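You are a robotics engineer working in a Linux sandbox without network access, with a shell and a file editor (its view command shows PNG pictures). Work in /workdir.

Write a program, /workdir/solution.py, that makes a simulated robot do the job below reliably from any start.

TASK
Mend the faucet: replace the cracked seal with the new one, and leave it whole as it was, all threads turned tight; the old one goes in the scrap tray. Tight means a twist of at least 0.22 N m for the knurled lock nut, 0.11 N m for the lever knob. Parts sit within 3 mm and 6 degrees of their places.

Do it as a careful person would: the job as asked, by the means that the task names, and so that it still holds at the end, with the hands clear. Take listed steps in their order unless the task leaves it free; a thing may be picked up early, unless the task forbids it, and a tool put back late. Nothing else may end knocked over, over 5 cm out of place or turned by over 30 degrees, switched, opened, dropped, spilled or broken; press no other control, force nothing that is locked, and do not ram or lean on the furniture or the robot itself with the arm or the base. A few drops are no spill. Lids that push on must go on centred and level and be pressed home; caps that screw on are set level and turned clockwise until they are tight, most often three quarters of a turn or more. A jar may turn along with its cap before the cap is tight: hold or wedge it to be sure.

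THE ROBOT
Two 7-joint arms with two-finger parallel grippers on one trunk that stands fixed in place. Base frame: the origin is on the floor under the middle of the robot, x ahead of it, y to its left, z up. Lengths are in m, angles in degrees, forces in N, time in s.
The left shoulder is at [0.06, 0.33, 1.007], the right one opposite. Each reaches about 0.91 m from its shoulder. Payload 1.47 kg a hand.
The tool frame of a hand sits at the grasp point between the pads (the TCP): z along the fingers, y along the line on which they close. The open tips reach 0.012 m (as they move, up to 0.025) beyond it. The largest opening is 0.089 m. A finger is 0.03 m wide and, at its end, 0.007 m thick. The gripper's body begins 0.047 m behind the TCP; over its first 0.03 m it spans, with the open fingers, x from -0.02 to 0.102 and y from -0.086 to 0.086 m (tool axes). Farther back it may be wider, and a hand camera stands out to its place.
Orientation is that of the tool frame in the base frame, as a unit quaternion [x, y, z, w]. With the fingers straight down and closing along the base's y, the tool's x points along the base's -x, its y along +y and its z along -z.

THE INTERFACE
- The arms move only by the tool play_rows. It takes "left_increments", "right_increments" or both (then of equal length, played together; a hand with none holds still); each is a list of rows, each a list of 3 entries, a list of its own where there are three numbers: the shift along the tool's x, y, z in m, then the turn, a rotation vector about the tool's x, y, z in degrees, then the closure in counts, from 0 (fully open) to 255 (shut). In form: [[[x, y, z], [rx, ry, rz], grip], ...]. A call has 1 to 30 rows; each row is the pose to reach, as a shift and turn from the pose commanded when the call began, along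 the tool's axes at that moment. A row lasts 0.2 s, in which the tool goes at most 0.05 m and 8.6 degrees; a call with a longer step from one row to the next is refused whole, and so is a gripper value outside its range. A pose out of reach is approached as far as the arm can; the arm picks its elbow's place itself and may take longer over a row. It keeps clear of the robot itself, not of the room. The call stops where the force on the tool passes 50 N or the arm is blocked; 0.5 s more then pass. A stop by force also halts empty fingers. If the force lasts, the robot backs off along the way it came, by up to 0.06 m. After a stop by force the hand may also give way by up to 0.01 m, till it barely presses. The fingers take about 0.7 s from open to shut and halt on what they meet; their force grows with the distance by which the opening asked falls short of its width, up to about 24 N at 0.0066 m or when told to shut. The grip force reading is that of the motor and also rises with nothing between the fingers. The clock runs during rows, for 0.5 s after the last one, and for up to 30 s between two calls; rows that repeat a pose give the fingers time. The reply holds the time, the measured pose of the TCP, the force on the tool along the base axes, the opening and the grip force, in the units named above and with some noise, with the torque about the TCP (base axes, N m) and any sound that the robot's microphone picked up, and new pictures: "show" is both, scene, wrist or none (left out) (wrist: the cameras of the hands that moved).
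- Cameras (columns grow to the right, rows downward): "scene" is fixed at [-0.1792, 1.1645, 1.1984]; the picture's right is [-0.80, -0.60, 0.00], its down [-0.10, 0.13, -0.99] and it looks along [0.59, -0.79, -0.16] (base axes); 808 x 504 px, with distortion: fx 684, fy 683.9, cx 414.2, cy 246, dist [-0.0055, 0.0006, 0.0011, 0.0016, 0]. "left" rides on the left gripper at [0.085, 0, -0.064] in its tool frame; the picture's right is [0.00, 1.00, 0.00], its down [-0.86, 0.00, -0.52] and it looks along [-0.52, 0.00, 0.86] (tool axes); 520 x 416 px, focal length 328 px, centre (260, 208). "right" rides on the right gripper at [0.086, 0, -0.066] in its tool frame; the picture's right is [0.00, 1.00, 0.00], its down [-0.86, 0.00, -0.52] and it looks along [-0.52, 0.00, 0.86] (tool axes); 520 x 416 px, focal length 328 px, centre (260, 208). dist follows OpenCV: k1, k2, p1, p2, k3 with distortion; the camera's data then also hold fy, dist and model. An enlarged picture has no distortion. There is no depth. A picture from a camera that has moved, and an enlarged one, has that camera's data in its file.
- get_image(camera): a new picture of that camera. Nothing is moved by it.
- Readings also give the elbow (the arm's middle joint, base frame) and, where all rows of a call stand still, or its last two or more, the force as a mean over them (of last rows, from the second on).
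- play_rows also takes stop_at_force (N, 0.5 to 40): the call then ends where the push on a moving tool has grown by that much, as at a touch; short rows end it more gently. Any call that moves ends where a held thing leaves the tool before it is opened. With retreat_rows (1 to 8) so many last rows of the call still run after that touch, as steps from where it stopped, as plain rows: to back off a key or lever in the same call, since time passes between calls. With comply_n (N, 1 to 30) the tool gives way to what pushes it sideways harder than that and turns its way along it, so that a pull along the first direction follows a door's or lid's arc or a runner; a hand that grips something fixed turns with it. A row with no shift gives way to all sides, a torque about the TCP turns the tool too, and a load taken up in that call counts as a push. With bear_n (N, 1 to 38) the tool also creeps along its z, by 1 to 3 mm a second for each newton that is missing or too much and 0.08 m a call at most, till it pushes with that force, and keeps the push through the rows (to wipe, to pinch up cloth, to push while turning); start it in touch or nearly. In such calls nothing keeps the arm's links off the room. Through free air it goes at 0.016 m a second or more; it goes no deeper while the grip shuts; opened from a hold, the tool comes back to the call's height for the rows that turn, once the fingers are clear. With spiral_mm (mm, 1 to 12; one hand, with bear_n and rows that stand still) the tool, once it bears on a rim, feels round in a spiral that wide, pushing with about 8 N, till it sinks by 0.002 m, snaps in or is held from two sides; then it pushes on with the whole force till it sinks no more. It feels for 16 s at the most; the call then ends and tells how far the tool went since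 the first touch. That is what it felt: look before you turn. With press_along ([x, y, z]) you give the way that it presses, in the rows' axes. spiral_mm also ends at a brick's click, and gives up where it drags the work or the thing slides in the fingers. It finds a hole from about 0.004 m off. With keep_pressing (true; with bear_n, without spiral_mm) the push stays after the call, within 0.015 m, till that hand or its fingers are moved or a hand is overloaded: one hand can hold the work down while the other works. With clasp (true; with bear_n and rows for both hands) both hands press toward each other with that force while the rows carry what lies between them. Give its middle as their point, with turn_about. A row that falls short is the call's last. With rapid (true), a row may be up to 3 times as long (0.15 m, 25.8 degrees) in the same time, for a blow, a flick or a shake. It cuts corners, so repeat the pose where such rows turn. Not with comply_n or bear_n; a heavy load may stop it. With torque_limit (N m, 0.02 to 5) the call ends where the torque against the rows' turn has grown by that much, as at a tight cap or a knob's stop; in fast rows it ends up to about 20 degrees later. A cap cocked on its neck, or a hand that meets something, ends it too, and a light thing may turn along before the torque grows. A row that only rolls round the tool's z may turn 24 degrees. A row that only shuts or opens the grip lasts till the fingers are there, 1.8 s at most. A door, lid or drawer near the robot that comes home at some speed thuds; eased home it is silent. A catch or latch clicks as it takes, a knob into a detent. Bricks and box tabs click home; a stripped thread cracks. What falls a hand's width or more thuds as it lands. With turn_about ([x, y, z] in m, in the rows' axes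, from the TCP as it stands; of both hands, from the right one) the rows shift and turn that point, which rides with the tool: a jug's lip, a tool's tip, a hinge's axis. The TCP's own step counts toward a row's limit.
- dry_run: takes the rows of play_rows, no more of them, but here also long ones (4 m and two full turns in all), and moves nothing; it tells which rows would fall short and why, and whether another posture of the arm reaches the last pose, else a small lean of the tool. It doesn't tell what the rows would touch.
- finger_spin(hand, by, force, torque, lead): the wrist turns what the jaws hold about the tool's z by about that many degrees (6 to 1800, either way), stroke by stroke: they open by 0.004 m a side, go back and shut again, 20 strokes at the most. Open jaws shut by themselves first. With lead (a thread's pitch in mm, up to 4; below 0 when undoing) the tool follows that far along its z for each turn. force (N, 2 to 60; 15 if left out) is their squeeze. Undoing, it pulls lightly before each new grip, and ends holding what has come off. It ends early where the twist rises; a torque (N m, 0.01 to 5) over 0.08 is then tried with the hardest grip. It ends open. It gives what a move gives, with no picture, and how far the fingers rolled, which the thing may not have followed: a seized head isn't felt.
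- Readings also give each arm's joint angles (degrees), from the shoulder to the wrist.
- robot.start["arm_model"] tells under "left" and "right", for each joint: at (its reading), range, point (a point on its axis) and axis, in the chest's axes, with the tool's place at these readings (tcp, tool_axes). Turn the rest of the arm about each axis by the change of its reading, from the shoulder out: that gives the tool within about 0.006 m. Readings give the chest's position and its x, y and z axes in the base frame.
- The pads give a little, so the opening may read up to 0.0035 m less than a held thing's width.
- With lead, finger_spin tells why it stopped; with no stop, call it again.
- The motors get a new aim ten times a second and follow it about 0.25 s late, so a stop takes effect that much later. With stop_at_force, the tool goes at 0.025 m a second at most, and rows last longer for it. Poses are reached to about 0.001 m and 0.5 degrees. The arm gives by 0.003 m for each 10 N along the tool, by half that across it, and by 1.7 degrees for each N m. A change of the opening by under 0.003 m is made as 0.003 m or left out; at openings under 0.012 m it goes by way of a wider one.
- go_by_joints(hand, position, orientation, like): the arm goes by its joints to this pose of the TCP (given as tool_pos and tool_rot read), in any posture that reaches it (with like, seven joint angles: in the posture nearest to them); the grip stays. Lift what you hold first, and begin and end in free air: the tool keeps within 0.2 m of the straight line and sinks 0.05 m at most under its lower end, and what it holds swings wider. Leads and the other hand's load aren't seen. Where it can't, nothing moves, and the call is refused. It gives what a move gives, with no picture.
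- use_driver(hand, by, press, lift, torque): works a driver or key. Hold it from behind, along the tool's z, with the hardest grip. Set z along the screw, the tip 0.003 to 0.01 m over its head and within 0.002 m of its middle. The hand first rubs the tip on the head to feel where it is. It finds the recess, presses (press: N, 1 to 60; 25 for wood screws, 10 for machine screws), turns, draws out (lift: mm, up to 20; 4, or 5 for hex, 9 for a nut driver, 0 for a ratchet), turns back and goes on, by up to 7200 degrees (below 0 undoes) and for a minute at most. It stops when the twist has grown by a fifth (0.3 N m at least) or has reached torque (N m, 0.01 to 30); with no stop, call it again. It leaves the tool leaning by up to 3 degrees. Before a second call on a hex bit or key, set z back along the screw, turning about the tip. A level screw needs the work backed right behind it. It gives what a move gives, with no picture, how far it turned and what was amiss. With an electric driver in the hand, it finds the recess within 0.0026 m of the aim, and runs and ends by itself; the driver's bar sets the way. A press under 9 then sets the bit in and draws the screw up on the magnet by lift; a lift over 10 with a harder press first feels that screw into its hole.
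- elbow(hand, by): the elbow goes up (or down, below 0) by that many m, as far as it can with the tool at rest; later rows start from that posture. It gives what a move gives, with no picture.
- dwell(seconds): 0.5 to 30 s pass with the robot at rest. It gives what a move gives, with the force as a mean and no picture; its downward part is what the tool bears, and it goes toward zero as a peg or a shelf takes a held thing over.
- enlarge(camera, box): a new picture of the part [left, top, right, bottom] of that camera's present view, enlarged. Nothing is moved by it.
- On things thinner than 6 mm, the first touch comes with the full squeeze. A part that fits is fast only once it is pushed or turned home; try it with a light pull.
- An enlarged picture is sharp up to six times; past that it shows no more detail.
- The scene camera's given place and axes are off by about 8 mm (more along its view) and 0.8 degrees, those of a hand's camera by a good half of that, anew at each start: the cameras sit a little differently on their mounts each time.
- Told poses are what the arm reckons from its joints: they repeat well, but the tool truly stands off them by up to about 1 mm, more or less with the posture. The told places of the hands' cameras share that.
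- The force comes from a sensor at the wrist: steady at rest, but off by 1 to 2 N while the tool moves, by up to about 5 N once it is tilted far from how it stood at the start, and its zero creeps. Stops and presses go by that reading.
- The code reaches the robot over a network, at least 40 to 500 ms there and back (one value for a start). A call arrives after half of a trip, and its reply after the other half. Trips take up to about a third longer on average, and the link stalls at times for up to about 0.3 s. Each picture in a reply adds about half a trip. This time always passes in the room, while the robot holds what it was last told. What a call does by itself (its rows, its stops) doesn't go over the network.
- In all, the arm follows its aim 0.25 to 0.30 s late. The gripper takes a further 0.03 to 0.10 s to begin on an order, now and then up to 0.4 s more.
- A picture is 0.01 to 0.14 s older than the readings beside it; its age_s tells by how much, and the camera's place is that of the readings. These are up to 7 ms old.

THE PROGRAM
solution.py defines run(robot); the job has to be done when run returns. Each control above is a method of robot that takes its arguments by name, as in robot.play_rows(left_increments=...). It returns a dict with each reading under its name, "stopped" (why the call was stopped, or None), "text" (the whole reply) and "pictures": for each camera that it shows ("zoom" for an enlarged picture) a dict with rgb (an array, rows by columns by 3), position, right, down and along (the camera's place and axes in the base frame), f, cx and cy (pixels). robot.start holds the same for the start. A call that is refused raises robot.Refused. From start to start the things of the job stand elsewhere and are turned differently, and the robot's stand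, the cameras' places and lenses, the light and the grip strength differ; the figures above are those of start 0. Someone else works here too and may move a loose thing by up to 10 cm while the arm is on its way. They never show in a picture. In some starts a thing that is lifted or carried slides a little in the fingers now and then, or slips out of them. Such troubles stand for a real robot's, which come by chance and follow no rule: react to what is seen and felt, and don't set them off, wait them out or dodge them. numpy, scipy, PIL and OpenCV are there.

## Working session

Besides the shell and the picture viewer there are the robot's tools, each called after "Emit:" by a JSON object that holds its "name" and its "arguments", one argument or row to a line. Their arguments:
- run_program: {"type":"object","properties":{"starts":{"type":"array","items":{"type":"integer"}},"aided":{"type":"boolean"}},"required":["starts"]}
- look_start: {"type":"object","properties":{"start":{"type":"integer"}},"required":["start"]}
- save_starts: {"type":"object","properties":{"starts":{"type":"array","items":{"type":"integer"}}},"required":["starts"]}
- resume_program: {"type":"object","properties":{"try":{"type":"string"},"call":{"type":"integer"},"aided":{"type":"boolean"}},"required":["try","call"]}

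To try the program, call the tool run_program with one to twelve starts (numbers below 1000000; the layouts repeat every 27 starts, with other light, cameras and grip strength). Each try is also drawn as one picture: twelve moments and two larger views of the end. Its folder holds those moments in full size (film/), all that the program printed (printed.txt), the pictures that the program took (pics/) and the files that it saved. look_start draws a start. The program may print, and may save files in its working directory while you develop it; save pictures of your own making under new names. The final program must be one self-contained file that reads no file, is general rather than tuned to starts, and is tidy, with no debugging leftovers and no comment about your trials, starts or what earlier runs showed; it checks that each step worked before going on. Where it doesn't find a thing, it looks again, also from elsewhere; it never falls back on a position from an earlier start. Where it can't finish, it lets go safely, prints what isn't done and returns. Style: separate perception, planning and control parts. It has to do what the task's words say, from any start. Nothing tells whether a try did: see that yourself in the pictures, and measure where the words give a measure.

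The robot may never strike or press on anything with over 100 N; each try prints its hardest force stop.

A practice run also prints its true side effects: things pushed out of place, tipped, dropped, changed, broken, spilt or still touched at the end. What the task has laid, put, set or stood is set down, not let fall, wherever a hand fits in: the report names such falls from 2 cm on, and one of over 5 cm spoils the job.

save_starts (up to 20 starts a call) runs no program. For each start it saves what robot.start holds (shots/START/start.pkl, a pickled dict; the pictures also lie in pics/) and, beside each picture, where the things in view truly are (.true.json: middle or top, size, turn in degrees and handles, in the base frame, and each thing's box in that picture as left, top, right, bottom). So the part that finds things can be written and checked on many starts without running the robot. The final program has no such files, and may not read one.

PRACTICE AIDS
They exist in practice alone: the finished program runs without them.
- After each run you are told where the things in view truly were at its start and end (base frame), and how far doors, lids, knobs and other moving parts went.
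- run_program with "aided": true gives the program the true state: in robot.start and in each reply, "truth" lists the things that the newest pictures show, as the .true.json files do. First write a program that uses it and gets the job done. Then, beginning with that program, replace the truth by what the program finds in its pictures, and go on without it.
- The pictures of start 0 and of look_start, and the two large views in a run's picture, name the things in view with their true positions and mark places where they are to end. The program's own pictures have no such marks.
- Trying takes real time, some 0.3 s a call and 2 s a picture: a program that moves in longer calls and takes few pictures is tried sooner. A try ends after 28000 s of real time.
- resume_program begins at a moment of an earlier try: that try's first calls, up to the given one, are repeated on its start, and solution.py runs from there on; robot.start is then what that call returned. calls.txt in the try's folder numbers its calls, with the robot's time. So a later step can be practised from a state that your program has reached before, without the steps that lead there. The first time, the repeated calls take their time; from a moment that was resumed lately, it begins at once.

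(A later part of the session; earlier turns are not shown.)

```bash
cd /workdir/dev && sed -n 782,1071p src/f_job.py
```

```text
    def uncover(self, part):
        """Moves a part from under the spout, which is unlocked and swivelled for that. Returns whether it can be."""
        hand, bench, opening = self.hand, self.bench, self.hand.opening_for(part)
        if (angle := self.planner.spout_aside(part, opening)) is None:
            return False
        home, hand.uncover = bench.places[SPOUT], None
        trace('uncover', part.name, bench.places[part], angle)
        fitted = [one for one in (KNOB, LEVER, DOME, NUT)
                  if one in bench.places and bench.is_at_post(bench.places[one].origin)]
        for one in fitted:
            self.lay_aside(one, bench.foot)
        self.swivel_spout(home.yaw + (self.planner.spout_aside(part, opening) or angle), 3)
        if any(hand.take(part) for _ in range(3)):
            hand.set_down(keep_off=home.to_world([tube_point(distance) for distance in (0.1, 0.14, 0.18)]))
        self.swivel_spout(home.yaw)
        hand.uncover = self.uncover
        if fitted:
            self.lock_spout()
        for one in reversed(fitted[:-1]):
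            self.put_back(one)
        return True

    # ---- the seals

    def steep_approach(self, yaw):
        """Brings the steeply tilted, open hand over the post. Returns where the post stands for it."""
        above = grip_pose(OLD_SEAL, self.bench.foot + UP * 0.2, yaw, STEEP).shifted(UP * 0.03)
        self.hand.go(tool_pose(above.origin, yaw, 30))
        self.arm.move(above)
        self.arm.move(above.shifted(-UP * 0.07))
        return self.sight_post()

    def cock_on_shoulder(self, push):
        """Lets the held ring, which is around the thread, hang aslant on the post's shoulder."""
        arm = self.arm
        arm.feel_along(push * 0.007, 2.5, 0.001)
        trace('side', arm.pose.origin, arm.stop_reason[:20])
        arm.feel_along(-UP * 0.012, 2, 0.001)
        trace('shoulder', arm.pose.origin, arm.stop_reason[:20])
        self.hand.release(0.062)

    def lift_old_seal(self, yaw):
        """Lifts the cracked seal off the post, with a new grip on the way. Returns whether the jaws got hold of it."""
        arm, hand, forward = self.arm, self.hand, heading(yaw)
        arm.jaws(0.062)
        foot = self.steep_approach(yaw)
        seat = Pose(foot + UP * OLD_SEAL.seat)
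        grasp = grip_pose(OLD_SEAL, seat.origin, yaw, STEEP, lift=-0.002)
        arm.move(grasp.shifted(UP * 0.02))
        arm.feel(grasp, 4, 0.002)
        trace('at old seal', (arm.pose.origin - grasp.origin) * 1000, arm.joints)
        if hand.close_on(OLD_SEAL, seat):
            arm.feel_along(UP * 0.081, 10, 0.005)
            self.cock_on_shoulder(-forward)
        else:
            arm.jaws(0.062)
        cocked, axes = foot - 0.0015 * forward + UP * (SHOULDER - 0.003), tool_axes(yaw, 42)
        arm.feel(Pose(cocked - axes @ [0.003, 0, 0.003], axes), 8, 0.004)
        if not hand.close_on(OLD_SEAL, Pose(cocked)):
            arm.jaws(0.062)
            self.leave_post(yaw)
            return False
        arm.feel_along(0.002 * forward + UP * 0.012, 10, 0.002)
        arm.move(arm.aim.shifted(UP * 0.1), step=0.015)
        trace('old seal up', arm.width)
        hand.hold = Hold(OLD_SEAL, Pose([-0.005, 0, 0.017], tool_axes(0, 25).T), max(arm.width, 0.02))
        return True

    def scrap_old_seal(self):
        """Brings the cracked seal to the tray: by way of the table and the other hand, if the tray is too far off."""
        bench, scrapper = self.bench, self.hand
        yaw = need(self.planner.steep_yaw(), "the hand cannot get at the cracked seal")
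        self.hand.find_tray()
        for _ in range(7):
            hand = scrapper if OLD_SEAL in bench.places else self.hand
            held = hand.take(OLD_SEAL) if OLD_SEAL in bench.places else self.lift_old_seal(yaw)
            try:
                laid = held and hand.lay_in_tray()
            except OutOfReach:
                laid, scrapper = False, hand.other
                if hand.set_down(scrapper):
                    continue
            floor = bench.tray.shifted(UP * TRAY_FLOOR)
            if laid and find_lying(hand.arm.look_at(floor.origin, 0.07), OLD_SEAL, floor, 0.028):
                return
            pose = hand.find(OLD_SEAL, hand.left_at.origin if held else bench.foot)
            if bench.is_in_tray(pose.origin) if pose else laid:
                return
        raise Failure("the cracked seal cannot be brought to the scrap tray")

    def leave_post(self, yaw):
        """Takes the steeply tilted hand up and away from the post."""
        self.arm.rise_to(self.clear + 0.03)
        self.arm.move(tool_pose(self.arm.aim.origin + UP * 0.01, yaw, 30))

    def hang_new_seal(self, yaw):
        """Fetches the new seal and hangs it on the post's shoulder, where it can be gripped from the side."""
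        if self.hand.fetch(NEW_SEAL, upright(at_height(self.bench.foot, self.clear + 0.004), yaw)):
            self.arm.feel(self.hand.hold.tool_at(self.bench.on_post(SHOULDER + 0.004, yaw)), 3, 0.004)
            trace('new seal at thread', self.arm.pose.origin, self.arm.width, self.arm.stop_reason[:20])
            self.cock_on_shoulder(heading(yaw))
        else:
            self.steep_approach(yaw)

    def lower_new_seal(self, foot, yaw):
        """Takes the seal where it hangs, if it does, and carries it down the post."""
        arm, hand = self.arm, self.hand
        seat = Pose(foot + UP * NEW_SEAL.seat)
        seated = grip_pose(NEW_SEAL, seat.origin, yaw, STEEP, lift=-0.001)
        entry = seated.shifted(UP * (SHOULDER + 0.004 - NEW_SEAL.seat))
        middle, axes = seated.to_local(seat.origin + UP * 0.0045), tool_axes(yaw, 48)
        arm.feel(Pose(foot + 0.0015 * heading(yaw) + UP * (SHOULDER - 0.003) - axes @ middle, axes), 8, 0.004)
        if not hand.close_on(NEW_SEAL, seat):
            arm.jaws(0.062)
            arm.move(entry.shifted(UP * 0.012))
            return
        arm.feel_along(UP * 0.006, 5, 0.002)
        arm.feel(entry, 6, 0.002)
        arm.rest()
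        free = arm.force
        for offset in search_pattern(0.0008, 1):
            arm.feel(entry.shifted(offset), 4, 0.001)
            arm.feel(entry.shifted(offset - UP * 0.016), 9, 0.001)
            trace('new seal in', offset * 1000, (arm.pose.origin - entry.origin) * 1000, arm.force - free)
            if arm.pose.origin[2] < entry.origin[2] - 0.012:
                break
            arm.rise_to(entry.origin[2])
        for _ in range(5):
            arm.play([arm.aim.shifted(0.0003 * (arm.force - free) * [1, 1, 0])] * 2)
            arm.feel_along(UP * (seated.origin[2] - arm.aim.origin[2]), 7, 0.003)
            trace('new seal down', (arm.pose.origin - seated.origin) * 1000, arm.force - free)
            if arm.pose.origin[2] < seated.origin[2] + 0.005:
                break
        hand.release(0.062)
        arm.rise_to(arm.aim.origin[2] + 0.017)

    def press_seal_home(self, foot, yaw):
        """Presses on the seal from above with half open jaws. Returns how far over its seat it is felt."""
        arm = self.arm
        on_top = grip_pose(NEW_SEAL, foot + UP * NEW_SEAL.seat, yaw, STEEP, lift=NEW_SEAL.shape.height)
        arm.move(Pose(at_height(on_top.origin, arm.aim.origin[2]), on_top.axes))
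        arm.jaws(0.044)
        arm.feel(on_top.shifted(-UP * 0.012), 10, 0.003)
        height = arm.pose.origin[2] - on_top.origin[2]
        trace('pressed', height * 1000, arm.force, arm.stop_reason[:20])
        arm.rise_to(arm.pose.origin[2] + 0.006)
        arm.jaws(0.062)
        return height

    def fit_new_seal(self):
        yaw = need(self.planner.steep_yaw(), "the hand cannot get at the seal's seat")
        self.arm.jaws(0.062)
        foot, height = self.steep_approach(yaw), -np.inf
        for _ in range(5):
            if height < 0:
                self.leave_post(yaw)
                self.hang_new_seal(yaw)
            self.lower_new_seal(foot, yaw)
            height = self.press_seal_home(foot, yaw)
            if abs(height) < 0.004:
                self.leave_post(yaw)
                return
        raise Failure("the new seal does not go down to its seat")

    # ---- building up

    def lower_onto_post(self, part, yaw, rest):
        """Lowers the held part until it is `rest` over its seat, feeling round where it catches."""
        arm, hand = self.arm, self.hand
        seat = self.bench.seat(part).origin
        for offset in search_pattern(0.0007):
            goal = hand.hold.tool_at(upright(seat + offset, yaw))
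            arm.move(Pose(at_height(goal.origin, arm.aim.origin[2]), goal.axes))
            arm.feel(goal.shifted(-UP * 0.003), 4, 0.0025)
            if rest + 0.002 < arm.pose.origin[2] - goal.origin[2] < part.catch - 0.002:
                arm.feel_along(-UP * (arm.pose.origin[2] - goal.origin[2] + 0.002), 10, 0.002)
            height = arm.pose.origin[2] - goal.origin[2]
            trace('lowered', part.name, offset * 1000, height * 1000, arm.force)
            if hand.has_dropped():
                return False
            if height < rest + 0.002:
                return True
            arm.rise_to(arm.aim.origin[2] + 0.003)
        return False

    def start_thread(self, part):
        """Turns the held part half a turn under a light push. Returns whether its thread has then taken."""
        self.arm.roll(170, -part.pitch / 2 - 0.001)
        trace('started', self.arm.force, self.arm.torque)
        return not self.comes_free()

    def bears_twist(self, part):
        """Whether the part holds out against well over its twist; the pads may first slide to its flats."""
        arm, hand, seat = self.arm, self.hand, self.bench.seat(part)
        arm.move(grip_pose(part, seat.origin, self.outward + 30))
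        arm.rest()
        zero, twists = arm.torque[2], [0.0]
        if not hand.close_on(part, seat):
            arm.jaws(part.width + 0.013)
            return False
        while len(twists) < 55 and twists[-1] < 1.4 * part.twist:
            arm.roll(0.6)
            moving = arm.torque[2]
            arm.rest()
            twists.append(min(moving, arm.torque[2]) - zero)
        trace('twists', np.round(twists, 2))
        hand.release()
        return twists[-1] >= 1.4 * part.twist

    def screw_down(self, part, height):
        """Screws on the part, which is `height` over its seat. Returns whether it gets tight."""
        arm, seat, tight = self.arm, self.bench.seat(part), False
        for _ in range(8):
            arm.jaws(part.width + 0.013)
            arm.roll(wrap(tool_angles(arm.aim.axes)[0] - self.outward) - 30, step=20, free=True)
            arm.move(grip_pose(part, seat.origin + UP * height, self.outward + 30))
            if tight and self.bears_twist(part):
                return True
            rolled = arm.spin(720, part.pitch, 1.4 * part.twist)
            height, tight = max(0.0, height - rolled / 360 * part.pitch), bool(arm.stop_reason)
            trace('spin', rolled, height * 1000, arm.pose.origin, arm.joints[6], arm.stop_reason)
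            if "on nothing" in arm.stop_reason:
                break
        return False

    def fasten(self, part, yaw, height):
        """Screws down the part if it has a thread. Returns whether it is then in place."""
        if part.pitch and not self.screw_down(part, height):
            return False
        self.bench.places[part] = self.bench.seat(part)
        return not self.stands_proud(part, yaw if part is LEVER else self.outward)

    def put_back(self, part):
        arm, hand, bench = self.arm, self.hand, self.bench
        yaw = bench.lever_yaw if part is LEVER else self.outward + 30 * bool(part.pitch)
        for _ in range(5):
            near = bench.foot
            if hand.fetch(part, upright(at_height(bench.foot, self.clear), yaw)):
                if self.lower_onto_post(part, yaw, TURNS * part.pitch) and (not part.pitch or self.start_thread(part)):
                    hand.release()
                    if self.fasten(part, yaw, (TURNS - 0.5) * part.pitch):
                        return
                else:
                    arm.rise_to(self.clear + 0.03)
                    hand.set_down()
                    near = hand.left_at.origin
            self.lay_aside(part, near)
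        raise Failure(f"the {part.name} does not go on")

    def reach_for_nut(self, yaw):
        self.arm.jaws(NUT.width + 0.013)
        self.over_post(yaw)
        self.arm.feel(grip_pose(NUT, self.bench.seat(NUT).origin, yaw), 8, 0.004)

    def lock_spout(self):
        """Puts back the lock nut so that it locks the spout turned as it was found."""
        yaw = self.bench.spout_yaw
        self.swivel_spout(yaw + DRAG)
        self.put_back(NUT)
        for _ in range(2):
            if abs(self.spout_error(yaw)) < 1.6:
                return
            self.reach_for_nut(self.outward - 90)
            if not self.hand.close_on(NUT, self.bench.seat(NUT)):
                raise Failure("the lock nut cannot be gripped")
            self.arm.roll(-180, NUT.pitch / 2)
            self.hand.release()
            self.over_post()
            self.swivel_spout(yaw + DRAG / 2)
            self.reach_for_nut(self.outward)
            if not self.fasten(NUT, self.outward, NUT.pitch / 2):
                raise Failure("the lock nut does not get tight")


def run(robot):
    repair, steps = None, [("all of the repair",)]
    try:
        repair = Repair(*Survey(robot).run())
        steps = repair.steps()
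        while steps:
            _, step, *arguments = steps[0]
            trace('=====', steps[0][0])
            step(*arguments)
            steps.pop(0)
        print("The faucet is mended.")
    except (Failure, robot.Refused) as trouble:
        print(f"Stopped: {trouble}. Not done: " + "; ".join(step[0] for step in steps) + ".")
        for hand in (repair.hand, repair.hand.other) if repair else ():
            with suppress(Failure, robot.Refused):
                hand.let_go()
```

```bash
cd /workdir/runs && grep -h "enter spout" 0[5-7]*/trace.txt | awk '{for(i=1;i<=NF;i++) if($i=="spout"){printf "%.0f\n", $(i+1)*1000; break}}' | sort -n | uniq -c; echo; grep -n -A14 "enter spout" 073_start3008/trace.txt | cut -c1-220 | tail -50
```

```text
     16 -13
    121 -12
     20 -11
      1 -9
      1 -7
      2 -6
     15 -5
     23 -4
     20 -3
      9 -2
     10 -1
      2 -0
      1 0
      3 1

160:[314 664s] enter spout -0.00541 [0. 0. 0.] [-0.6  1.9 -1.5]
161-      TRUE swivel spout [0.737 0.44  0.861] yaw -71.0 tilt 3
162-      TRUE blue top seal [0.764 0.36  0.869] yaw -91.0 tilt 3
163-[317 667s] held swivel spout [0.0324 0.0007 0.0959] change [-1.9082  0.2126  3.0189] [0.  2.3 0. ] 0.6474 world <[0.7648 0.3591 0.8141] yaw 109.7 lean 2.0>
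164:[319 673s] enter spout -0.006549 [0.7 0.  0. ] [-1.   1.1 -1.5]
165-[321 676s] seat spout 0.04349 [ 0.9 -1.1 -0.8]
166-[323 679s] seat spout 0.03751 [ 1.1 -1.8 -1.2]
167-[325 684s] seat spout 0.01201 [ 1.7 -1.3  1.8]
168-[327 688s] seat spout 0.01167 [ 1.  -2.   1.6]
169-[329 691s] seat spout 0.01048 [ 1.4 -2.   1.5]
170-[331 694s] seat spout 0.009751 [ 1.3 -2.   1.3]
171-[336 701s] at [0.7419 0.4254 0.8945] [-70.3  26.    0.2] [-11.5  47.7  -7.9  62.7  33.7  71.6 -98.5]
172-      TRUE swivel spout [0.741 0.44  0.807] yaw -70.0 tilt 42
173-      TRUE blue top seal [0.755 0.398 0.852] yaw -99.0 tilt 42
174-[337 701s] spout height [ 0.  0. 34.] 0
```

```bash
cd /workdir/runs && grep -n "=====" 073_start3011/trace.txt | cut -c1-120; awk '/cracked seal in the scrap/{f=1} f{print; n++} n>60{exit}' 073_start3011/trace.txt | cut -c1-200
```

```text
29:[40 76s] ===== take off the lever knob
63:[130 260s] ===== take off the faucet lever
73:[150 297s] ===== take off the dome cover
83:[173 341s] ===== take off the knurled lock nut
121:[264 530s] ===== take off the glide ring
132:[285 572s] ===== set the spout and its top seal on the peg
159:[323 639s] ===== put the cracked seal in the scrap tray
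400:[681 1235s] ===== exp under peg
431:[754 1368s] ===== fit the new seal
452:[811 1472s] ===== exp under post lever knob
465:[835 1510s] ===== put back the spout and its top seal
493:[875 1582s] ===== put back the glide ring
511:[905 1635s] ===== put back the knurled lock nut
568:[1062 2001s] ===== put back the dome cover
583:[1097 2058s] ===== put back the faucet lever
598:[1126 2106s] ===== put back the lever knob
795:[1558 3117s] ===== take the hand clear
[323 639s] ===== put the cracked seal in the scrap tray
[327 649s] at [ 0.5249 -0.0835  0.9976] [-57.4  31.    0.1] [ 31.   10.1   9.4 111.4  14.7  29.7 -28.5]
[328 649s] tray (113.04462432861328, 111.07986450195312) <[ 0.5419 -0.1149  0.7404] yaw 76.1 lean 0.0> 0.6657
[333 659s] at [0.6605 0.0544 0.9942] [31.4 29.8  0.1] [ 45.   27.6 -16.5  83.7 -22.3  57.3  72.7]
[336 663s] post [0.2926 0.4859 0.    ] 0.5832
[338 668s] at old seal [ 0.3679 -0.1037  0.676 ] [ 64.5  47.3 -32.6  97.6 -67.7  42.6 129.7]
[339 670s] grip cracked seal 0.0512 27.4 [-1.  0.  1.]
[341 676s] side [0.6585 0.0535 0.9108] stopped in row 8 (le
[342 679s] shoulder [0.6588 0.0538 0.9061] stopped in row 8 (le
[345 684s] grip cracked seal 0.0376 27.7 [-0.6 -1.3  1.5]
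[352 695s] at [0.6362 0.0473 0.9669] [21.4 31.  -0.1] [ 43.5  21.5 -12.7  97.4 -28.3  45.9  70.9]
[353 695s] lying cracked seal <[0.6697 0.0599 0.7404] yaw 0.0 lean 0.0> 0 [ 0.6439 -0.9956  0.1375]
[353 695s] lying cracked seal <[0.6697 0.0599 0.7404] yaw 0.0 lean 0.0> 0 [ 0.6439 -0.9956  0.1375]
[353 695s] lying cracked seal <[0.7158 0.0457 0.7954] yaw 0.0 lean 0.0> 0.1521 [-0.3281 -0.1079 -0.0445]
[354 695s] forms cracked seal <[0.5097 0.1359 0.7404] yaw 0.0 lean 0.0> [0.0] <[0.5097 0.1359 0.7404] yaw 0.0 lean 0.0>
[357 703s] at [ 0.4957 -0.0866  0.9673] [ 3.9 31.1  0.2] [ 55.   14.1  -4.8 106.8 -34.4  45.5  76. ]
[358 703s] lying cracked seal <[0.4033 0.0567 0.7404] yaw 0.0 lean 0.0> 0.5311 [-0.2292 -0.1488 -1.2102]
[359 703s] forms cracked seal <[0.4033 0.0567 0.7404] yaw 0.0 lean 0.0> [0.3] <[0.4059 0.0558 0.7404] yaw 0.0 lean 0.0>
[363 712s] at [0.4185 0.0501 0.8334] [-23.4   0.   -0.1] [ 42.    8.7  -4.1 130.5   1.2  40.8  13.7]
[364 712s] forms cracked seal <[0.4059 0.0558 0.7404] yaw 0.0 lean 0.0> [0.0] <[0.4059 0.0558 0.7404] yaw 0.0 lean 0.0>
[368 719s] at [ 0.4952 -0.0864  0.967 ] [ 3.6 31.2  0.2] [ 55.3  13.9  -5.  107.1 -34.5  45.2  75.9]
[368 719s] lying cracked seal <[0.6133 0.0134 0.7404] yaw 0.0 lean 0.0> 0.1995 [-0.0151  0.0184 -0.0256]
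[369 719s] forms cracked seal <[0.6133 0.0134 0.7404] yaw 0.0 lean 0.0> [0.15] <[0.6118 0.0149 0.7404] yaw 0.0 lean 0.0>
[369 719s] lying cracked seal <[0.6697 0.0599 0.7954] yaw 0.0 lean 0.0> 0 [-0.3339 -0.1047  0.1283]
[372 727s] at [0.6553 0.2366 0.9677] [38.6 31.  -0.2] [ 33.7  14.4 -19.6 107.6 -29.6  43.4  73. ]
[373 727s] lying cracked seal <[0.7433 0.2789 0.7404] yaw 0.0 lean 0.0> 0.2053 [-0.0761 -0.0648  0.0138]
[374 727s] forms cracked seal <[0.7433 0.2789 0.7404] yaw 0.0 lean 0.0> [0.15] <[0.7377 0.275  0.7404] yaw 0.0 lean 0.0>
[374 727s] lying cracked seal <[0.6833 0.2594 0.7404] yaw 0.0 lean 0.0> 0 [-0.0761 -0.0648  0.0138]
[374 727s] lying cracked seal <[0.6697 0.0599 0.7954] yaw 0.0 lean 0.0> 0 [-0.0761 -0.0648  0.0138]
[379 739s] at [ 0.6757 -0.1239  0.9678] [-21.1  30.8  -0.2] [ 35.2  40.6   4.4  70.5 -17.4  40.4  27.2]
[380 739s] lying cracked seal <[ 0.579  -0.2048  0.7404] yaw 0.0 lean 0.0> 0.1591 [0.0049 0.0261 0.0753]
[380 739s] lying cracked seal <[ 0.579  -0.2048  0.7404] yaw 0.0 lean 0.0> 0.1591 [0.0049 0.0261 0.0753]
[380 739s] lying cracked seal <[0.6697 0.0599 0.7954] yaw 0.0 lean 0.0> 0 [0.0049 0.0261 0.0753]
[381 739s] forms cracked seal <[ 0.5457 -0.2121  0.7404] yaw 0.0 lean 0.0> [0.08] <[ 0.5286 -0.198   0.7404] yaw 0.0 lean 0.0>
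[385 749s] at [0.8054 0.1612 0.9673] [ 2.9 31.   0. ] [ 16.3  40.3  -2.6  71.1 -11.5  39.4  24.7]
[386 749s] lying cracked seal <[0.7309 0.1057 0.7404] yaw 0.0 lean 0.0> 0.268 [ 0.0963 -0.024  -0.3409]
[387 749s] forms cracked seal <[0.7309 0.1057 0.7404] yaw 0.0 lean 0.0> [0.17] <[0.732  0.1057 0.7404] yaw 0.0 lean 0.0>
[387 749s] lying cracked seal <[0.7558 0.2729 0.7404] yaw 0.0 lean 0.0> 0.2336 [-0.1027 -0.0704  0.005 ]
[388 749s] forms cracked seal <[0.7558 0.2729 0.7404] yaw 0.0 lean 0.0> [0.16] <[0.7635 0.2767 0.7404] yaw 0.0 lean 0.0>
[388 749s] lying cracked seal <[0.6697 0.0599 0.7954] yaw 0.0 lean 0.0> 0 [-0.2797 -0.113   0.2572]
[390 759s] elbow [ -34.7   18.8   47.9  102.7   14.3   79.2 -120.3]
[392 762s] at [0.51   0.169  0.9675] [-128.9   31.    -0.2] [ -13.8   14.4   23.5  102.2   21.3   81.2 -125.4]
[393 762s] lying cracked seal <[0.6106 0.1113 0.7404] yaw 0.0 lean 0.0> 0.2478 [ 0.1047 -0.0005 -0.2183]
[394 762s] forms cracked seal <[0.6106 0.1113 0.7404] yaw 0.0 lean 0.0> [0.19] <[0.6114 0.1115 0.7404] yaw 0.0 lean 0.0>
[394 762s] lying cracked seal <[ 0.5256 -0.0128  0.7404] yaw 0.0 lean 0.0> 0.1924 [-0.0002 -0.0601 -0.398 ]
[395 762s] forms cracked seal <[ 0.5256 -0.0128  0.7404] yaw 0.0 lean 0.0> [0.1] <[ 0.5288 -0.0133  0.7404] yaw 0.0 lean 0.0>
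[395 762s] lying cracked seal <[0.6283 0.0576 0.7954] yaw 0.0 lean 0.0> 0.1436 [-0.2555 -0.0935  0.1765]
[396 762s] forms cracked seal <[ 0.5337 -0.0441  0.7404] yaw 0.0 lean 0.0> [0.0] <[ 0.5337 -0.0441  0.7404] yaw 0.0 lean 0.0>
[397 762s] forms cracked seal <[ 0.5497 -0.0481  0.7404] yaw 0.0 lean 0.0> [0.0] <[ 0.5497 -0.0481  0.7404] yaw 0.0 lean 0.0>
[398 762s] forms cracked seal <[ 0.5777 -0.0521  0.7404] yaw 0.0 lean 0.0> [0.06] <[ 0.5852 -0.0671  0.7404] yaw 0.0 lean 0.0>
[399 762s] forms cracked seal <[ 0.5817 -0.0561  0.7404] yaw 0.0 lean 0.0> [0.0] <[ 0.5817 -0.0561  0.7404] yaw 0.0 lean 0.0>
[406 783s] at [ 0.7692 -0.0529  0.9523] [21.1 45.1 -0.2] [ 36.2  62.1   2.4  38.4 -46.2  60.7  74.9]
[407 783s] lying cracked seal <[0.7279 0.0176 0.7404] yaw 0.0 lean 0.0> 0.2245 [-0.1298 -0.0446 -0.5219]
[408 783s] forms cracked seal <[0.7279 0.0176 0.7404] yaw 0.0 lean 0.0> [0.18] <[0.7283 0.0188 0.7404] yaw 0.0 lean 0.0>
[408 783s] lying cracked seal <[ 0.9712 -0.021   0.7404] yaw 0.0 lean 0.0> 0.1981 [-0.2244 -0.0868 -0.5007]
[409 783s] forms cracked seal <[ 0.9712 -0.021   0.7404] yaw 0.0 lean 0.0> [0.14] <[ 0.9712 -0.0183  0.7404] yaw 0.0 lean 0.0>
[409 783s] lying cracked seal <[0.6697 0.0599 0.7954] yaw 0.0 lean 0.0> 0 [-0.2244 -0.0868 -0.5007]
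[410 783s] forms cracked seal <[1.0297 0.1479 0.7404] yaw 0.0 lean 0.0> [0.0] <[1.0297 0.1479 0.7404] yaw 0.0 lean 0.0>
[411 783s] forms cracked seal <[0.9057 0.1559 0.7404] yaw 0.0 lean 0.0> [0.0] <[0.9057 0.1559 0.7404] yaw 0.0 lean 0.0>
[412 783s] forms cracked seal <[0.9697 0.2079 0.7404] yaw 0.0 lean 0.0> [0.0] <[0.9697 0.2079 0.7404] yaw 0.0 lean 0.0>
[413 783s] forms cracked seal <[0.9657 0.1359 0.7404] yaw 0.0 lean 0.0> [0.0] <[0.9657 0.1359 0.7404] yaw 0.0 lean 0.0>
```

```bash
cd /workdir/runs && sed -n 159,400p 073_start3011/trace.txt | grep -vE "lying|forms|\] at \[|elbow" | cut -c1-200; echo; grep -h "grip cracked" 0[5-7]*/trace.txt | awk '{print $6}' | sort -n | awk '{printf "%.3f\n",$1}' | uniq -c; grep -n "OLD_SEAL =\|NEW_SEAL =" -A2 ../dev/src/b_shapes.py
```

```text
[323 639s] ===== put the cracked seal in the scrap tray
[328 649s] tray (113.04462432861328, 111.07986450195312) <[ 0.5419 -0.1149  0.7404] yaw 76.1 lean 0.0> 0.6657
[336 663s] post [0.2926 0.4859 0.    ] 0.5832
[338 668s] at old seal [ 0.3679 -0.1037  0.676 ] [ 64.5  47.3 -32.6  97.6 -67.7  42.6 129.7]
[339 670s] grip cracked seal 0.0512 27.4 [-1.  0.  1.]
[341 676s] side [0.6585 0.0535 0.9108] stopped in row 8 (le
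[342 679s] shoulder [0.6588 0.0538 0.9061] stopped in row 8 (le
[345 684s] grip cracked seal 0.0376 27.7 [-0.6 -1.3  1.5]
[422 802s] post [0.0872 0.4957 0.    ] 0.5784
[424 807s] at old seal [0.4733 0.0865 0.176 ] [ 46.   42.7  -8.1  96.6 -82.7  55.3 133.6]
[425 809s] grip cracked seal 0.0512 27.8 [-0.9 -0.2  0.5]
[427 815s] side [0.6572 0.0525 0.9103] stopped in row 8 (le
[428 818s] shoulder [0.6578 0.0531 0.9051] stopped in row 9 (le
[431 823s] grip cracked seal 0.0376 27.8 [-0.1 -0.9  0.7]
[499 928s] post [0.1358 0.2719 0.    ] 0.5794
[501 933s] at old seal [0.2246 0.0103 0.376 ] [ 35.9  42.5   4.9  96.4 -88.7  61.4 133.5]
[502 934s] grip cracked seal 0.0508 28.3 [-1.  -0.2  0.8]
[504 941s] side [0.6578 0.0527 0.9103] stopped in row 8 (le
[505 943s] shoulder [0.6587 0.0534 0.9053] stopped in row 8 (le
[508 948s] grip cracked seal 0.0372 27.9 [-1.1  0.8  0.6]
      TRUE cracked seal [0.671 0.06  0.812] yaw -101.0 tilt 0
[575 1053s] post [0.1261 0.1758 0.    ] 0.583
[578 1059s] at old seal [ 0.2344 -0.0936  0.376 ] [ 45.2  42.6  -7.1  96.5 -82.8  55.5 132.9]
[579 1061s] grip cracked seal 0.0508 27.6 [-1.3 -0.5  0.4]
[581 1068s] side [0.6577 0.0526 0.9102] stopped in row 8 (le
[582 1070s] shoulder [0.6584 0.053  0.9051] stopped in row 8 (le
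[585 1076s] grip cracked seal 0.0376 28.4 [-0.9 -1.1  0.2]
      TRUE cracked seal [0.67  0.06  0.812] yaw -102.0 tilt 0
[653 1180s] post [0.2339 0.2623 0.    ] 0.5849
[655 1184s] at old seal [-0.2735 -0.0801  0.976 ] [ 39.4  42.3   0.4  96.4 -86.3  59.3 133.4]
[656 1186s] grip cracked seal 0.0508 27.9 [-1.3 -0.2  0.2]
[658 1193s] side [0.6578 0.0526 0.9106] stopped in row 8 (le
[659 1195s] shoulder [0.6585 0.053  0.9057] stopped in row 8 (le
[662 1200s] grip cracked seal 0.0508 27.6 [-1.1 -0.4  0.3]
[666 1208s] old seal up 0.0252
[666 1208s] sloped 0.06332 0.2111
      TRUE cracked seal [ 0.542 -0.116  0.88 ] yaw 128.0 tilt 2
[676 1229s] in tray [0.1085 0.3758 6.2149] 0.0252 [ -0.4  55.9  46.7  93.4 -24.4  34.2 -50.8]
      TRUE cracked seal [ 0.543 -0.114  0.748] yaw 127.0 tilt 0
      TRUE scrap tray [ 0.543 -0.115  0.754] yaw 76.0 tilt 0
[681 1235s] ===== exp under peg

      4 0.037
      4 0.038
      6 0.039
      8 0.050
    144 0.051
     22 0.052
184:OLD_SEAL = Part("cracked seal", seat=0.068, colour=((-0.25, 0.25), (-0.2, 0.1), ANY), **SEAL)
185:NEW_SEAL = Part("new seal", seat=0.068, colour=((-0.9, 0.2), ANY, (-9, -0.6)), **SEAL)
186-SPOUT = Part("swivel spout", spout_shape(), seat=0.077, width=0.020, swatch=(0.0227, 0.059), colour=TOP_SEAL.colour,
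187-             sides=(180,))
```

```bash
cd /workdir/runs && sed -n 511,568p 073_start3011/trace.txt | cut -c1-200
```

```text
[905 1635s] ===== put back the knurled lock nut
[909 1644s] at [0.6376 0.0738 1.0576] [-23.6  30.8  -0.1] [ 31.8   8.3  -8.4 104.2   1.9  36.8  -0.9]
[910 1644s] spout yaw 111.1 0.5509
[916 1655s] at [0.5013 0.2434 0.8243] [-55.9  -0.1  -0.2] [ 21.8   9.2 -10.8 131.8   2.8  39.4 -47. ]
      TRUE knurled lock nut [0.566 0.203 0.746] yaw 158.0 tilt 0
[917 1655s] lying knurled lock nut <[0.5014 0.2437 0.7404] yaw -56.1 lean 0.0> 0 [ 0.0054  0.0002 -0.0125]
[921 1664s] at [0.517  0.2758 0.967 ] [-115.8   30.9    0.1] [  13.5   10.7  -21.3  106.1   29.3   83.6 -132.4]
[922 1664s] lying knurled lock nut <[0.5651 0.2024 0.7404] yaw 0.0 lean 0.0> 0.5415 [ 0.4536  0.3873 -0.4924]
[923 1664s] forms knurled lock nut <[0.5651 0.2024 0.7404] yaw 0.0 lean 0.0> [0.47, 0.37] <[0.5656 0.2021 0.7404] yaw 0.0 lean 0.0>
[925 1670s] at [0.5179 0.174  0.9014] [-149.    0.   -0.] [  28.1    7.    -9.6  119.9    1.5   53.2 -131.3]
[926 1670s] forms knurled lock nut <[0.5656 0.2021 0.7404] yaw 0.0 lean 0.0> [0.52, 0.39] <[0.5652 0.2025 0.7404] yaw 0.0 lean 0.0>
[934 1690s] at [0.5611 0.1999 0.8283] [31.2 45.  -0.1] [ -3.6  16.7  28.7 131.2 -88.9  42.2 128.8]
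[935 1690s] lying knurled lock nut <[0.5662 0.2025 0.7404] yaw 0.0 lean 0.0> 0.5121 [ 0.5735  0.4053 -0.6544]
[938 1696s] table touch 0.01418 True
[940 1700s] grip knurled lock nut 0.0512 27.3 [-0.9  0.2  0.5]
      TRUE knurled lock nut [0.566 0.202 0.747] yaw 158.0 tilt 0
[941 1700s] held knurled lock nut [-0.0162  0.      0.0234] change [-0.0341 -0.0375  0.0013] [ 0.  -0.1 -0. ] 0.552 world <[0.5662 0.2024 0.7404] yaw 31.0 lean 0.1>
[942 1702s] sloped 0.04335 0.08178
[948 1717s] at [0.4999 0.1687 0.8438] [-65.9  45.4   0.3] [ 103.6  -50.8 -105.2  147.   -40.1    6.1  -40.7]
      TRUE knurled lock nut [0.502 0.164 0.822] yaw 61.0 tilt 0
[949 1717s] park knurled lock nut <[0.5017 0.1639 0.7404] yaw -65.6 lean 0.0> 0.0801
[951 1722s] down [-0.1946 -0.4154 -0.2861]
      TRUE knurled lock nut [0.501 0.163 0.746] yaw 61.0 tilt 0
[955 1726s] lying knurled lock nut <[0.5012 0.1633 0.7404] yaw -65.5 lean 0.0> 0.6472 [ 0.5168  0.3644 -0.6638]
[956 1728s] elbow [ 107.6  -49.8 -109.9  146.8  -40.6    2.6  -40.9]
[958 1733s] elbow [ 116.3    0.3 -106.2  142.    78.6   36.4 -121.7]
[960 1737s] elbow [ 96.   38.3 -84.1 122.   44.5  61.7 -32. ]
[962 1740s] at [0.5013 0.1632 0.8243] [-20.8   0.   -0.1] [ 64.1  17.4 -44.2 126.6  18.3  42.2 -13.4]
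[963 1740s] lying knurled lock nut <[0.5013 0.1634 0.7404] yaw -65.5 lean 0.0> 0.601 [ 0.6499  0.4676 -0.1738]
[967 1748s] table touch 0.133 True
[971 1754s] grip knurled lock nut 0.0516 28.1 [-0.3  0.8  0.2]
      TRUE knurled lock nut [0.501 0.164 0.747] yaw 61.0 tilt 0
[972 1754s] held knurled lock nut [ 0.0001 -0.0001  0.0244] change [ 0.1793  0.1113 -0.1631] [ 0.  -0.2  0. ] 0.6075 world <[0.5016 0.1638 0.7403] yaw -20.7 lean 0.2>
      TRUE knurled lock nut [0.501 0.163 0.797] yaw 61.0 tilt 0
[974 1756s] held knurled lock nut [ 0.0001 -0.0001  0.0244] change [ 0.1719  0.0706 -0.1561] [ 0.  -0.1  0. ] 0.6336 world <[0.5014 0.1635 0.7902] yaw -20.6 lean 0.4>
[974 1756s] elbow [ 63.9  19.  -43.8 126.7  19.6  41.1 -13.9]
[981 1770s] at [0.6696 0.0602 0.9793] [6.5 0.  0.1] [ 36.2  46.7 -26.1  50.1  18.6  86.5  23. ]
      TRUE knurled lock nut [0.669 0.06  0.961] yaw 88.0 tilt 0
[982 1770s] held knurled lock nut [ 0.0001 -0.0001  0.0244] change [ 0.1644  0.0707 -0.1494] [ 0.  -0.1  0. ] 0.6228 world <[0.6697 0.0603 0.9549] yaw 6.5 lean 0.4>
[983 1777s] lowered knurled lock nut [0. 0. 0.] 9.032 [-0.5  0.8  0.6]
[984 1780s] started [-0.6  0.9  2.4] [-0.11 -0.04  0.  ]
[985 1782s] pull True 0 [-0.7  1.  -3.5]
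[990 1831s] spin 720 5.25 [0.6693 0.0599 0.9149] -142.4 
[994 1880s] spin 720 2.25 [0.6695 0.06   0.9115] -140.8 
      STOP[998] the twist at the wrist rose to the torque asked for
[998 1925s] spin 515 0.1042 [0.6698 0.06   0.9098] -96.6 the twist at the wrist rose to the torque asked for
[1003 1933s] grip knurled lock nut 0.052 28.1 [0.3 0.4 0. ]
[1051 1986s] twists [ 0.    0.12 -0.06  0.15  0.17 -0.03  0.14  0.09 -0.04  0.05 -0.07  0.16 -0.08  0.04 -0.13 -0.23 -0.17  0.04 -0.19  0.04 -0.06  0.01 -0.02  0.29  0.4 ]
[1056 1994s] at [0.6698 0.0602 0.9948] [-23.9  -0.   -0.4] [22.3 45.6  3.3 46.3 -2.1 88.2  0.7]
      TRUE new seal [0.669 0.061 0.812] yaw 99.0 tilt 0
      TRUE swivel spout [0.64  0.137 0.868] yaw -69.0 tilt 0
      TRUE blue top seal [0.67  0.059 0.871] yaw -90.0 tilt 0
      TRUE glide ring [0.67  0.059 0.88 ] yaw -105.0 tilt 0
      TRUE knurled lock nut [0.67  0.06  0.891] yaw 83.0 tilt 0
[1057 1994s] on post knurled lock nut [0.0372 0.     0.249 ] 0.6337 [ 0.6315  0.4604 -0.4155]
[1061 2001s] at [0.6376 0.0742 1.0573] [-23.9  30.9   0. ] [ 20.    8.2   4.1 104.4  -1.1  36.5   0.6]
[1062 2001s] spout yaw 110.8 0.5718
[1062 2001s] ===== put back the dome cover
```

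```bash
cd /workdir/runs && for d in 0[5-7]*; do if [ -f $d/trace.txt ]; then s=$(grep "grip cracked" $d/trace.txt | awk '{printf "%.3f ",$6}'); case "$s" in *0.03*|*0.04*|*0.02*) echo "$d $s";; esac; fi; done; echo; for d in 0[5-7]*; do [ -f $d/trace.txt ] && grep -E "\] (side|shoulder|grip cracked|at old seal)" $d/trace.txt | head -5 | awk -v d=$d '/\] side/{gsub(/[\[\]]/,""); sx=$4; sy=$5; sz=$6; r=$10} /\] shoulder/{gsub(/[\[\]]/,""); printf "%s side_z %s sh_z %s dxy %.1f %.1f rows %s %s ", d, sz, $6, ($4-sx)*1000, ($5-sy)*1000, r, $10} /grip cracked/{n++; if(n==2) print $6}'; done | tail -60
```

```text
052_start121 0.050 0.051 0.039 
052_start136 0.051 0.051 0.039 
052_start139 0.050 0.050 0.037 
052_start142 0.051 0.051 0.038 
052_start143 0.051 0.051 0.039 
052_start147 0.051 0.051 0.037 
055_start42 0.051 0.052 0.037 
058_start69 0.052 0.051 0.039 
063_start123 0.051 0.051 0.039 
063_start96 0.051 0.051 0.039 
073_start3011 0.051 0.038 0.051 0.038 0.051 0.037 0.051 0.038 0.051 0.051 

052_start136 side_z 0.9102 sh_z 0.9075 dxy 0.5 0.4 rows 5 6 0.0512
052_start137 side_z 0.9106 sh_z 0.9051 dxy 0.4 0.6 rows 7 8 0.0512
052_start139 side_z 0.9103 sh_z 0.9059 dxy 0.6 0.6 rows 6 8 0.0504
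052_start142 side_z 0.9107 sh_z 0.907 dxy 0.3 0.2 rows 7 7 0.0509
052_start143 side_z 0.9106 sh_z 0.9059 dxy 0.8 0.4 rows 7 9 0.0512
052_start147 side_z 0.9105 sh_z 0.9055 dxy 0.4 0.4 rows 6 8 0.0511
053_start135 side_z 0.9103 sh_z 0.9059 dxy 0.6 0.2 rows 8 8 0.0508
053_start140 side_z 0.9102 sh_z 0.9048 dxy 0.8 0.3 rows 7 8 0.0514
053_start141 side_z 0.9108 sh_z 0.906 dxy 0.3 0.1 rows 6 8 0.0507
053_start144 side_z 0.9107 sh_z 0.9053 dxy 0.3 0.7 rows 7 8 0.0508
053_start145 side_z 0.9099 sh_z 0.905 dxy 0.9 0.5 rows 8 8 0.0512
053_start146 side_z 0.9098 sh_z 0.9054 dxy 0.5 0.4 rows 7 8 0.0508
053_start148 side_z 0.9106 sh_z 0.905 dxy 0.6 0.7 rows 7 9 0.0508
053_start164 side_z 0.9106 sh_z 0.9055 dxy 0.3 -0.1 rows 6 9 0.0512
053_start165 side_z 0.9103 sh_z 0.905 dxy 0.5 0.2 rows 7 9 0.0513
053_start169 side_z 0.911 sh_z 0.9052 dxy 0.8 0.4 rows 6 9 0.0513
053_start174 side_z 0.9107 sh_z 0.9066 dxy 0.6 0.6 rows 6 8 0.0516
053_start191 side_z 0.9099 sh_z 0.9045 dxy 0.4 0.4 rows 8 9 0.0508
055_start24 side_z 0.9113 sh_z 0.907 dxy 0.5 0.5 rows 6 8 0.0511
055_start42 side_z 0.9102 sh_z 0.9057 dxy 0.6 0.5 rows 7 8 0.0517
055_start43 side_z 0.9098 sh_z 0.9048 dxy 0.6 0.3 rows 7 8 0.0512
055_start45 side_z 0.9106 sh_z 0.9068 dxy 0.4 0.0 rows 7 7 0.0517
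055_start51 side_z 0.9101 sh_z 0.905 dxy 0.3 0.4 rows 7 8 0.0512
055_start78 side_z 0.9106 sh_z 0.906 dxy 0.7 0.6 rows 6 8 0.0516
058_start44 side_z 0.9115 sh_z 0.906 dxy 0.6 0.8 rows 6 9 0.0508
058_start69 side_z 0.9113 sh_z 0.9064 dxy 0.5 0.2 rows 6 9 0.0513
058_start70 side_z 0.9102 sh_z 0.9062 dxy 0.5 0.3 rows 7 7 0.0508
061_start44 side_z 0.9123 sh_z 0.9072 dxy 0.4 0.7 rows 7 9 0.0508
062_start44 side_z 0.9117 sh_z 0.9071 dxy 0.2 0.4 rows 7 9 0.0505
063_start123 side_z 0.9114 sh_z 0.906 dxy 0.6 0.4 rows 7 9 0.0514
063_start124 side_z 0.9099 sh_z 0.9055 dxy 0.3 0.1 rows 7 8 0.0512
063_start125 side_z 0.9107 sh_z 0.9055 dxy 0.5 0.9 rows 6 8 0.0508
063_start128 side_z 0.911 sh_z 0.9066 dxy 0.4 0.2 rows 7 8 0.0512
063_start132 side_z 0.9098 sh_z 0.9054 dxy 0.3 0.4 rows 8 8 0.0513
063_start159 side_z 0.9106 sh_z 0.9061 dxy 0.6 0.6 rows 6 8 0.0513
063_start272 side_z 0.9107 sh_z 0.9052 dxy 0.1 0.4 rows 7 8 0.0509
063_start96 side_z 0.9104 sh_z 0.9051 dxy 0.4 0.5 rows 6 8 0.0513
063_start97 side_z 0.91 sh_z 0.9055 dxy 0.7 0.2 rows 6 8 0.0511
063_start98 side_z 0.9103 sh_z 0.9055 dxy 0.7 0.6 rows 7 8 0.0506
071_start1000 side_z 0.9113 sh_z 0.9061 dxy 0.4 0.5 rows 7 8 0.0512
071_start101 side_z 0.912 sh_z 0.9091 dxy 0.4 0.4 rows 7 6 0.0513
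071_start1061 side_z 0.9106 sh_z 0.9052 dxy 0.8 -0.1 rows 8 9 0.0512
071_start1063 side_z 0.9094 sh_z 0.9046 dxy 0.8 0.5 rows 6 9 0.0513
071_start1070 side_z 0.9099 sh_z 0.9056 dxy 0.2 0.2 rows 8 7 0.0508
071_start1089 side_z 0.9098 sh_z 0.9052 dxy 0.1 0.6 rows 7 8 0.0504
071_start1096 side_z 0.9103 sh_z 0.9053 dxy 0.6 0.8 rows 7 9 0.0517
071_start1100 side_z 0.9101 sh_z 0.9051 dxy 0.7 0.5 rows 7 9 0.0508
071_start1101 side_z 0.9108 sh_z 0.9061 dxy 0.4 0.5 rows 7 8 0.0512
071_start1115 side_z 0.9102 sh_z 0.9049 dxy 0.5 0.4 rows 6 9 0.0515
071_start1135 side_z 0.9098 sh_z 0.9055 dxy 0.9 0.7 rows 7 8 0.0511
071_start245 side_z 0.9109 sh_z 0.9065 dxy 0.6 0.3 rows 7 8 0.0517
073_start3001 side_z 0.909 sh_z 0.9038 dxy 1.0 0.5 rows 6 9 0.0509
073_start3002 side_z 0.9093 sh_z 0.904 dxy 0.8 0.4 rows 7 8 0.0512
073_start3005 side_z 0.9105 sh_z 0.9047 dxy 1.0 0.5 rows 7 9 0.0512
073_start3010 side_z 0.9106 sh_z 0.9059 dxy 0.4 0.6 rows 7 8 0.0504
073_start3011 side_z 0.9108 sh_z 0.9061 dxy 0.3 0.3 rows 8 8 0.0376
073_start3013 side_z 0.9109 sh_z 0.9058 dxy 0.8 0.3 rows 7 9 0.0513
073_start3014 side_z 0.9107 sh_z 0.905 dxy 0.6 0.8 rows 6 8 0.0512
073_start3017 side_z 0.9102 sh_z 0.9055 dxy 0.8 0.2 rows 7 8 0.0512
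073_start3020 side_z 0.9104 sh_z 0.9055 dxy 0.7 0.4 rows 7 9 0.0512
```

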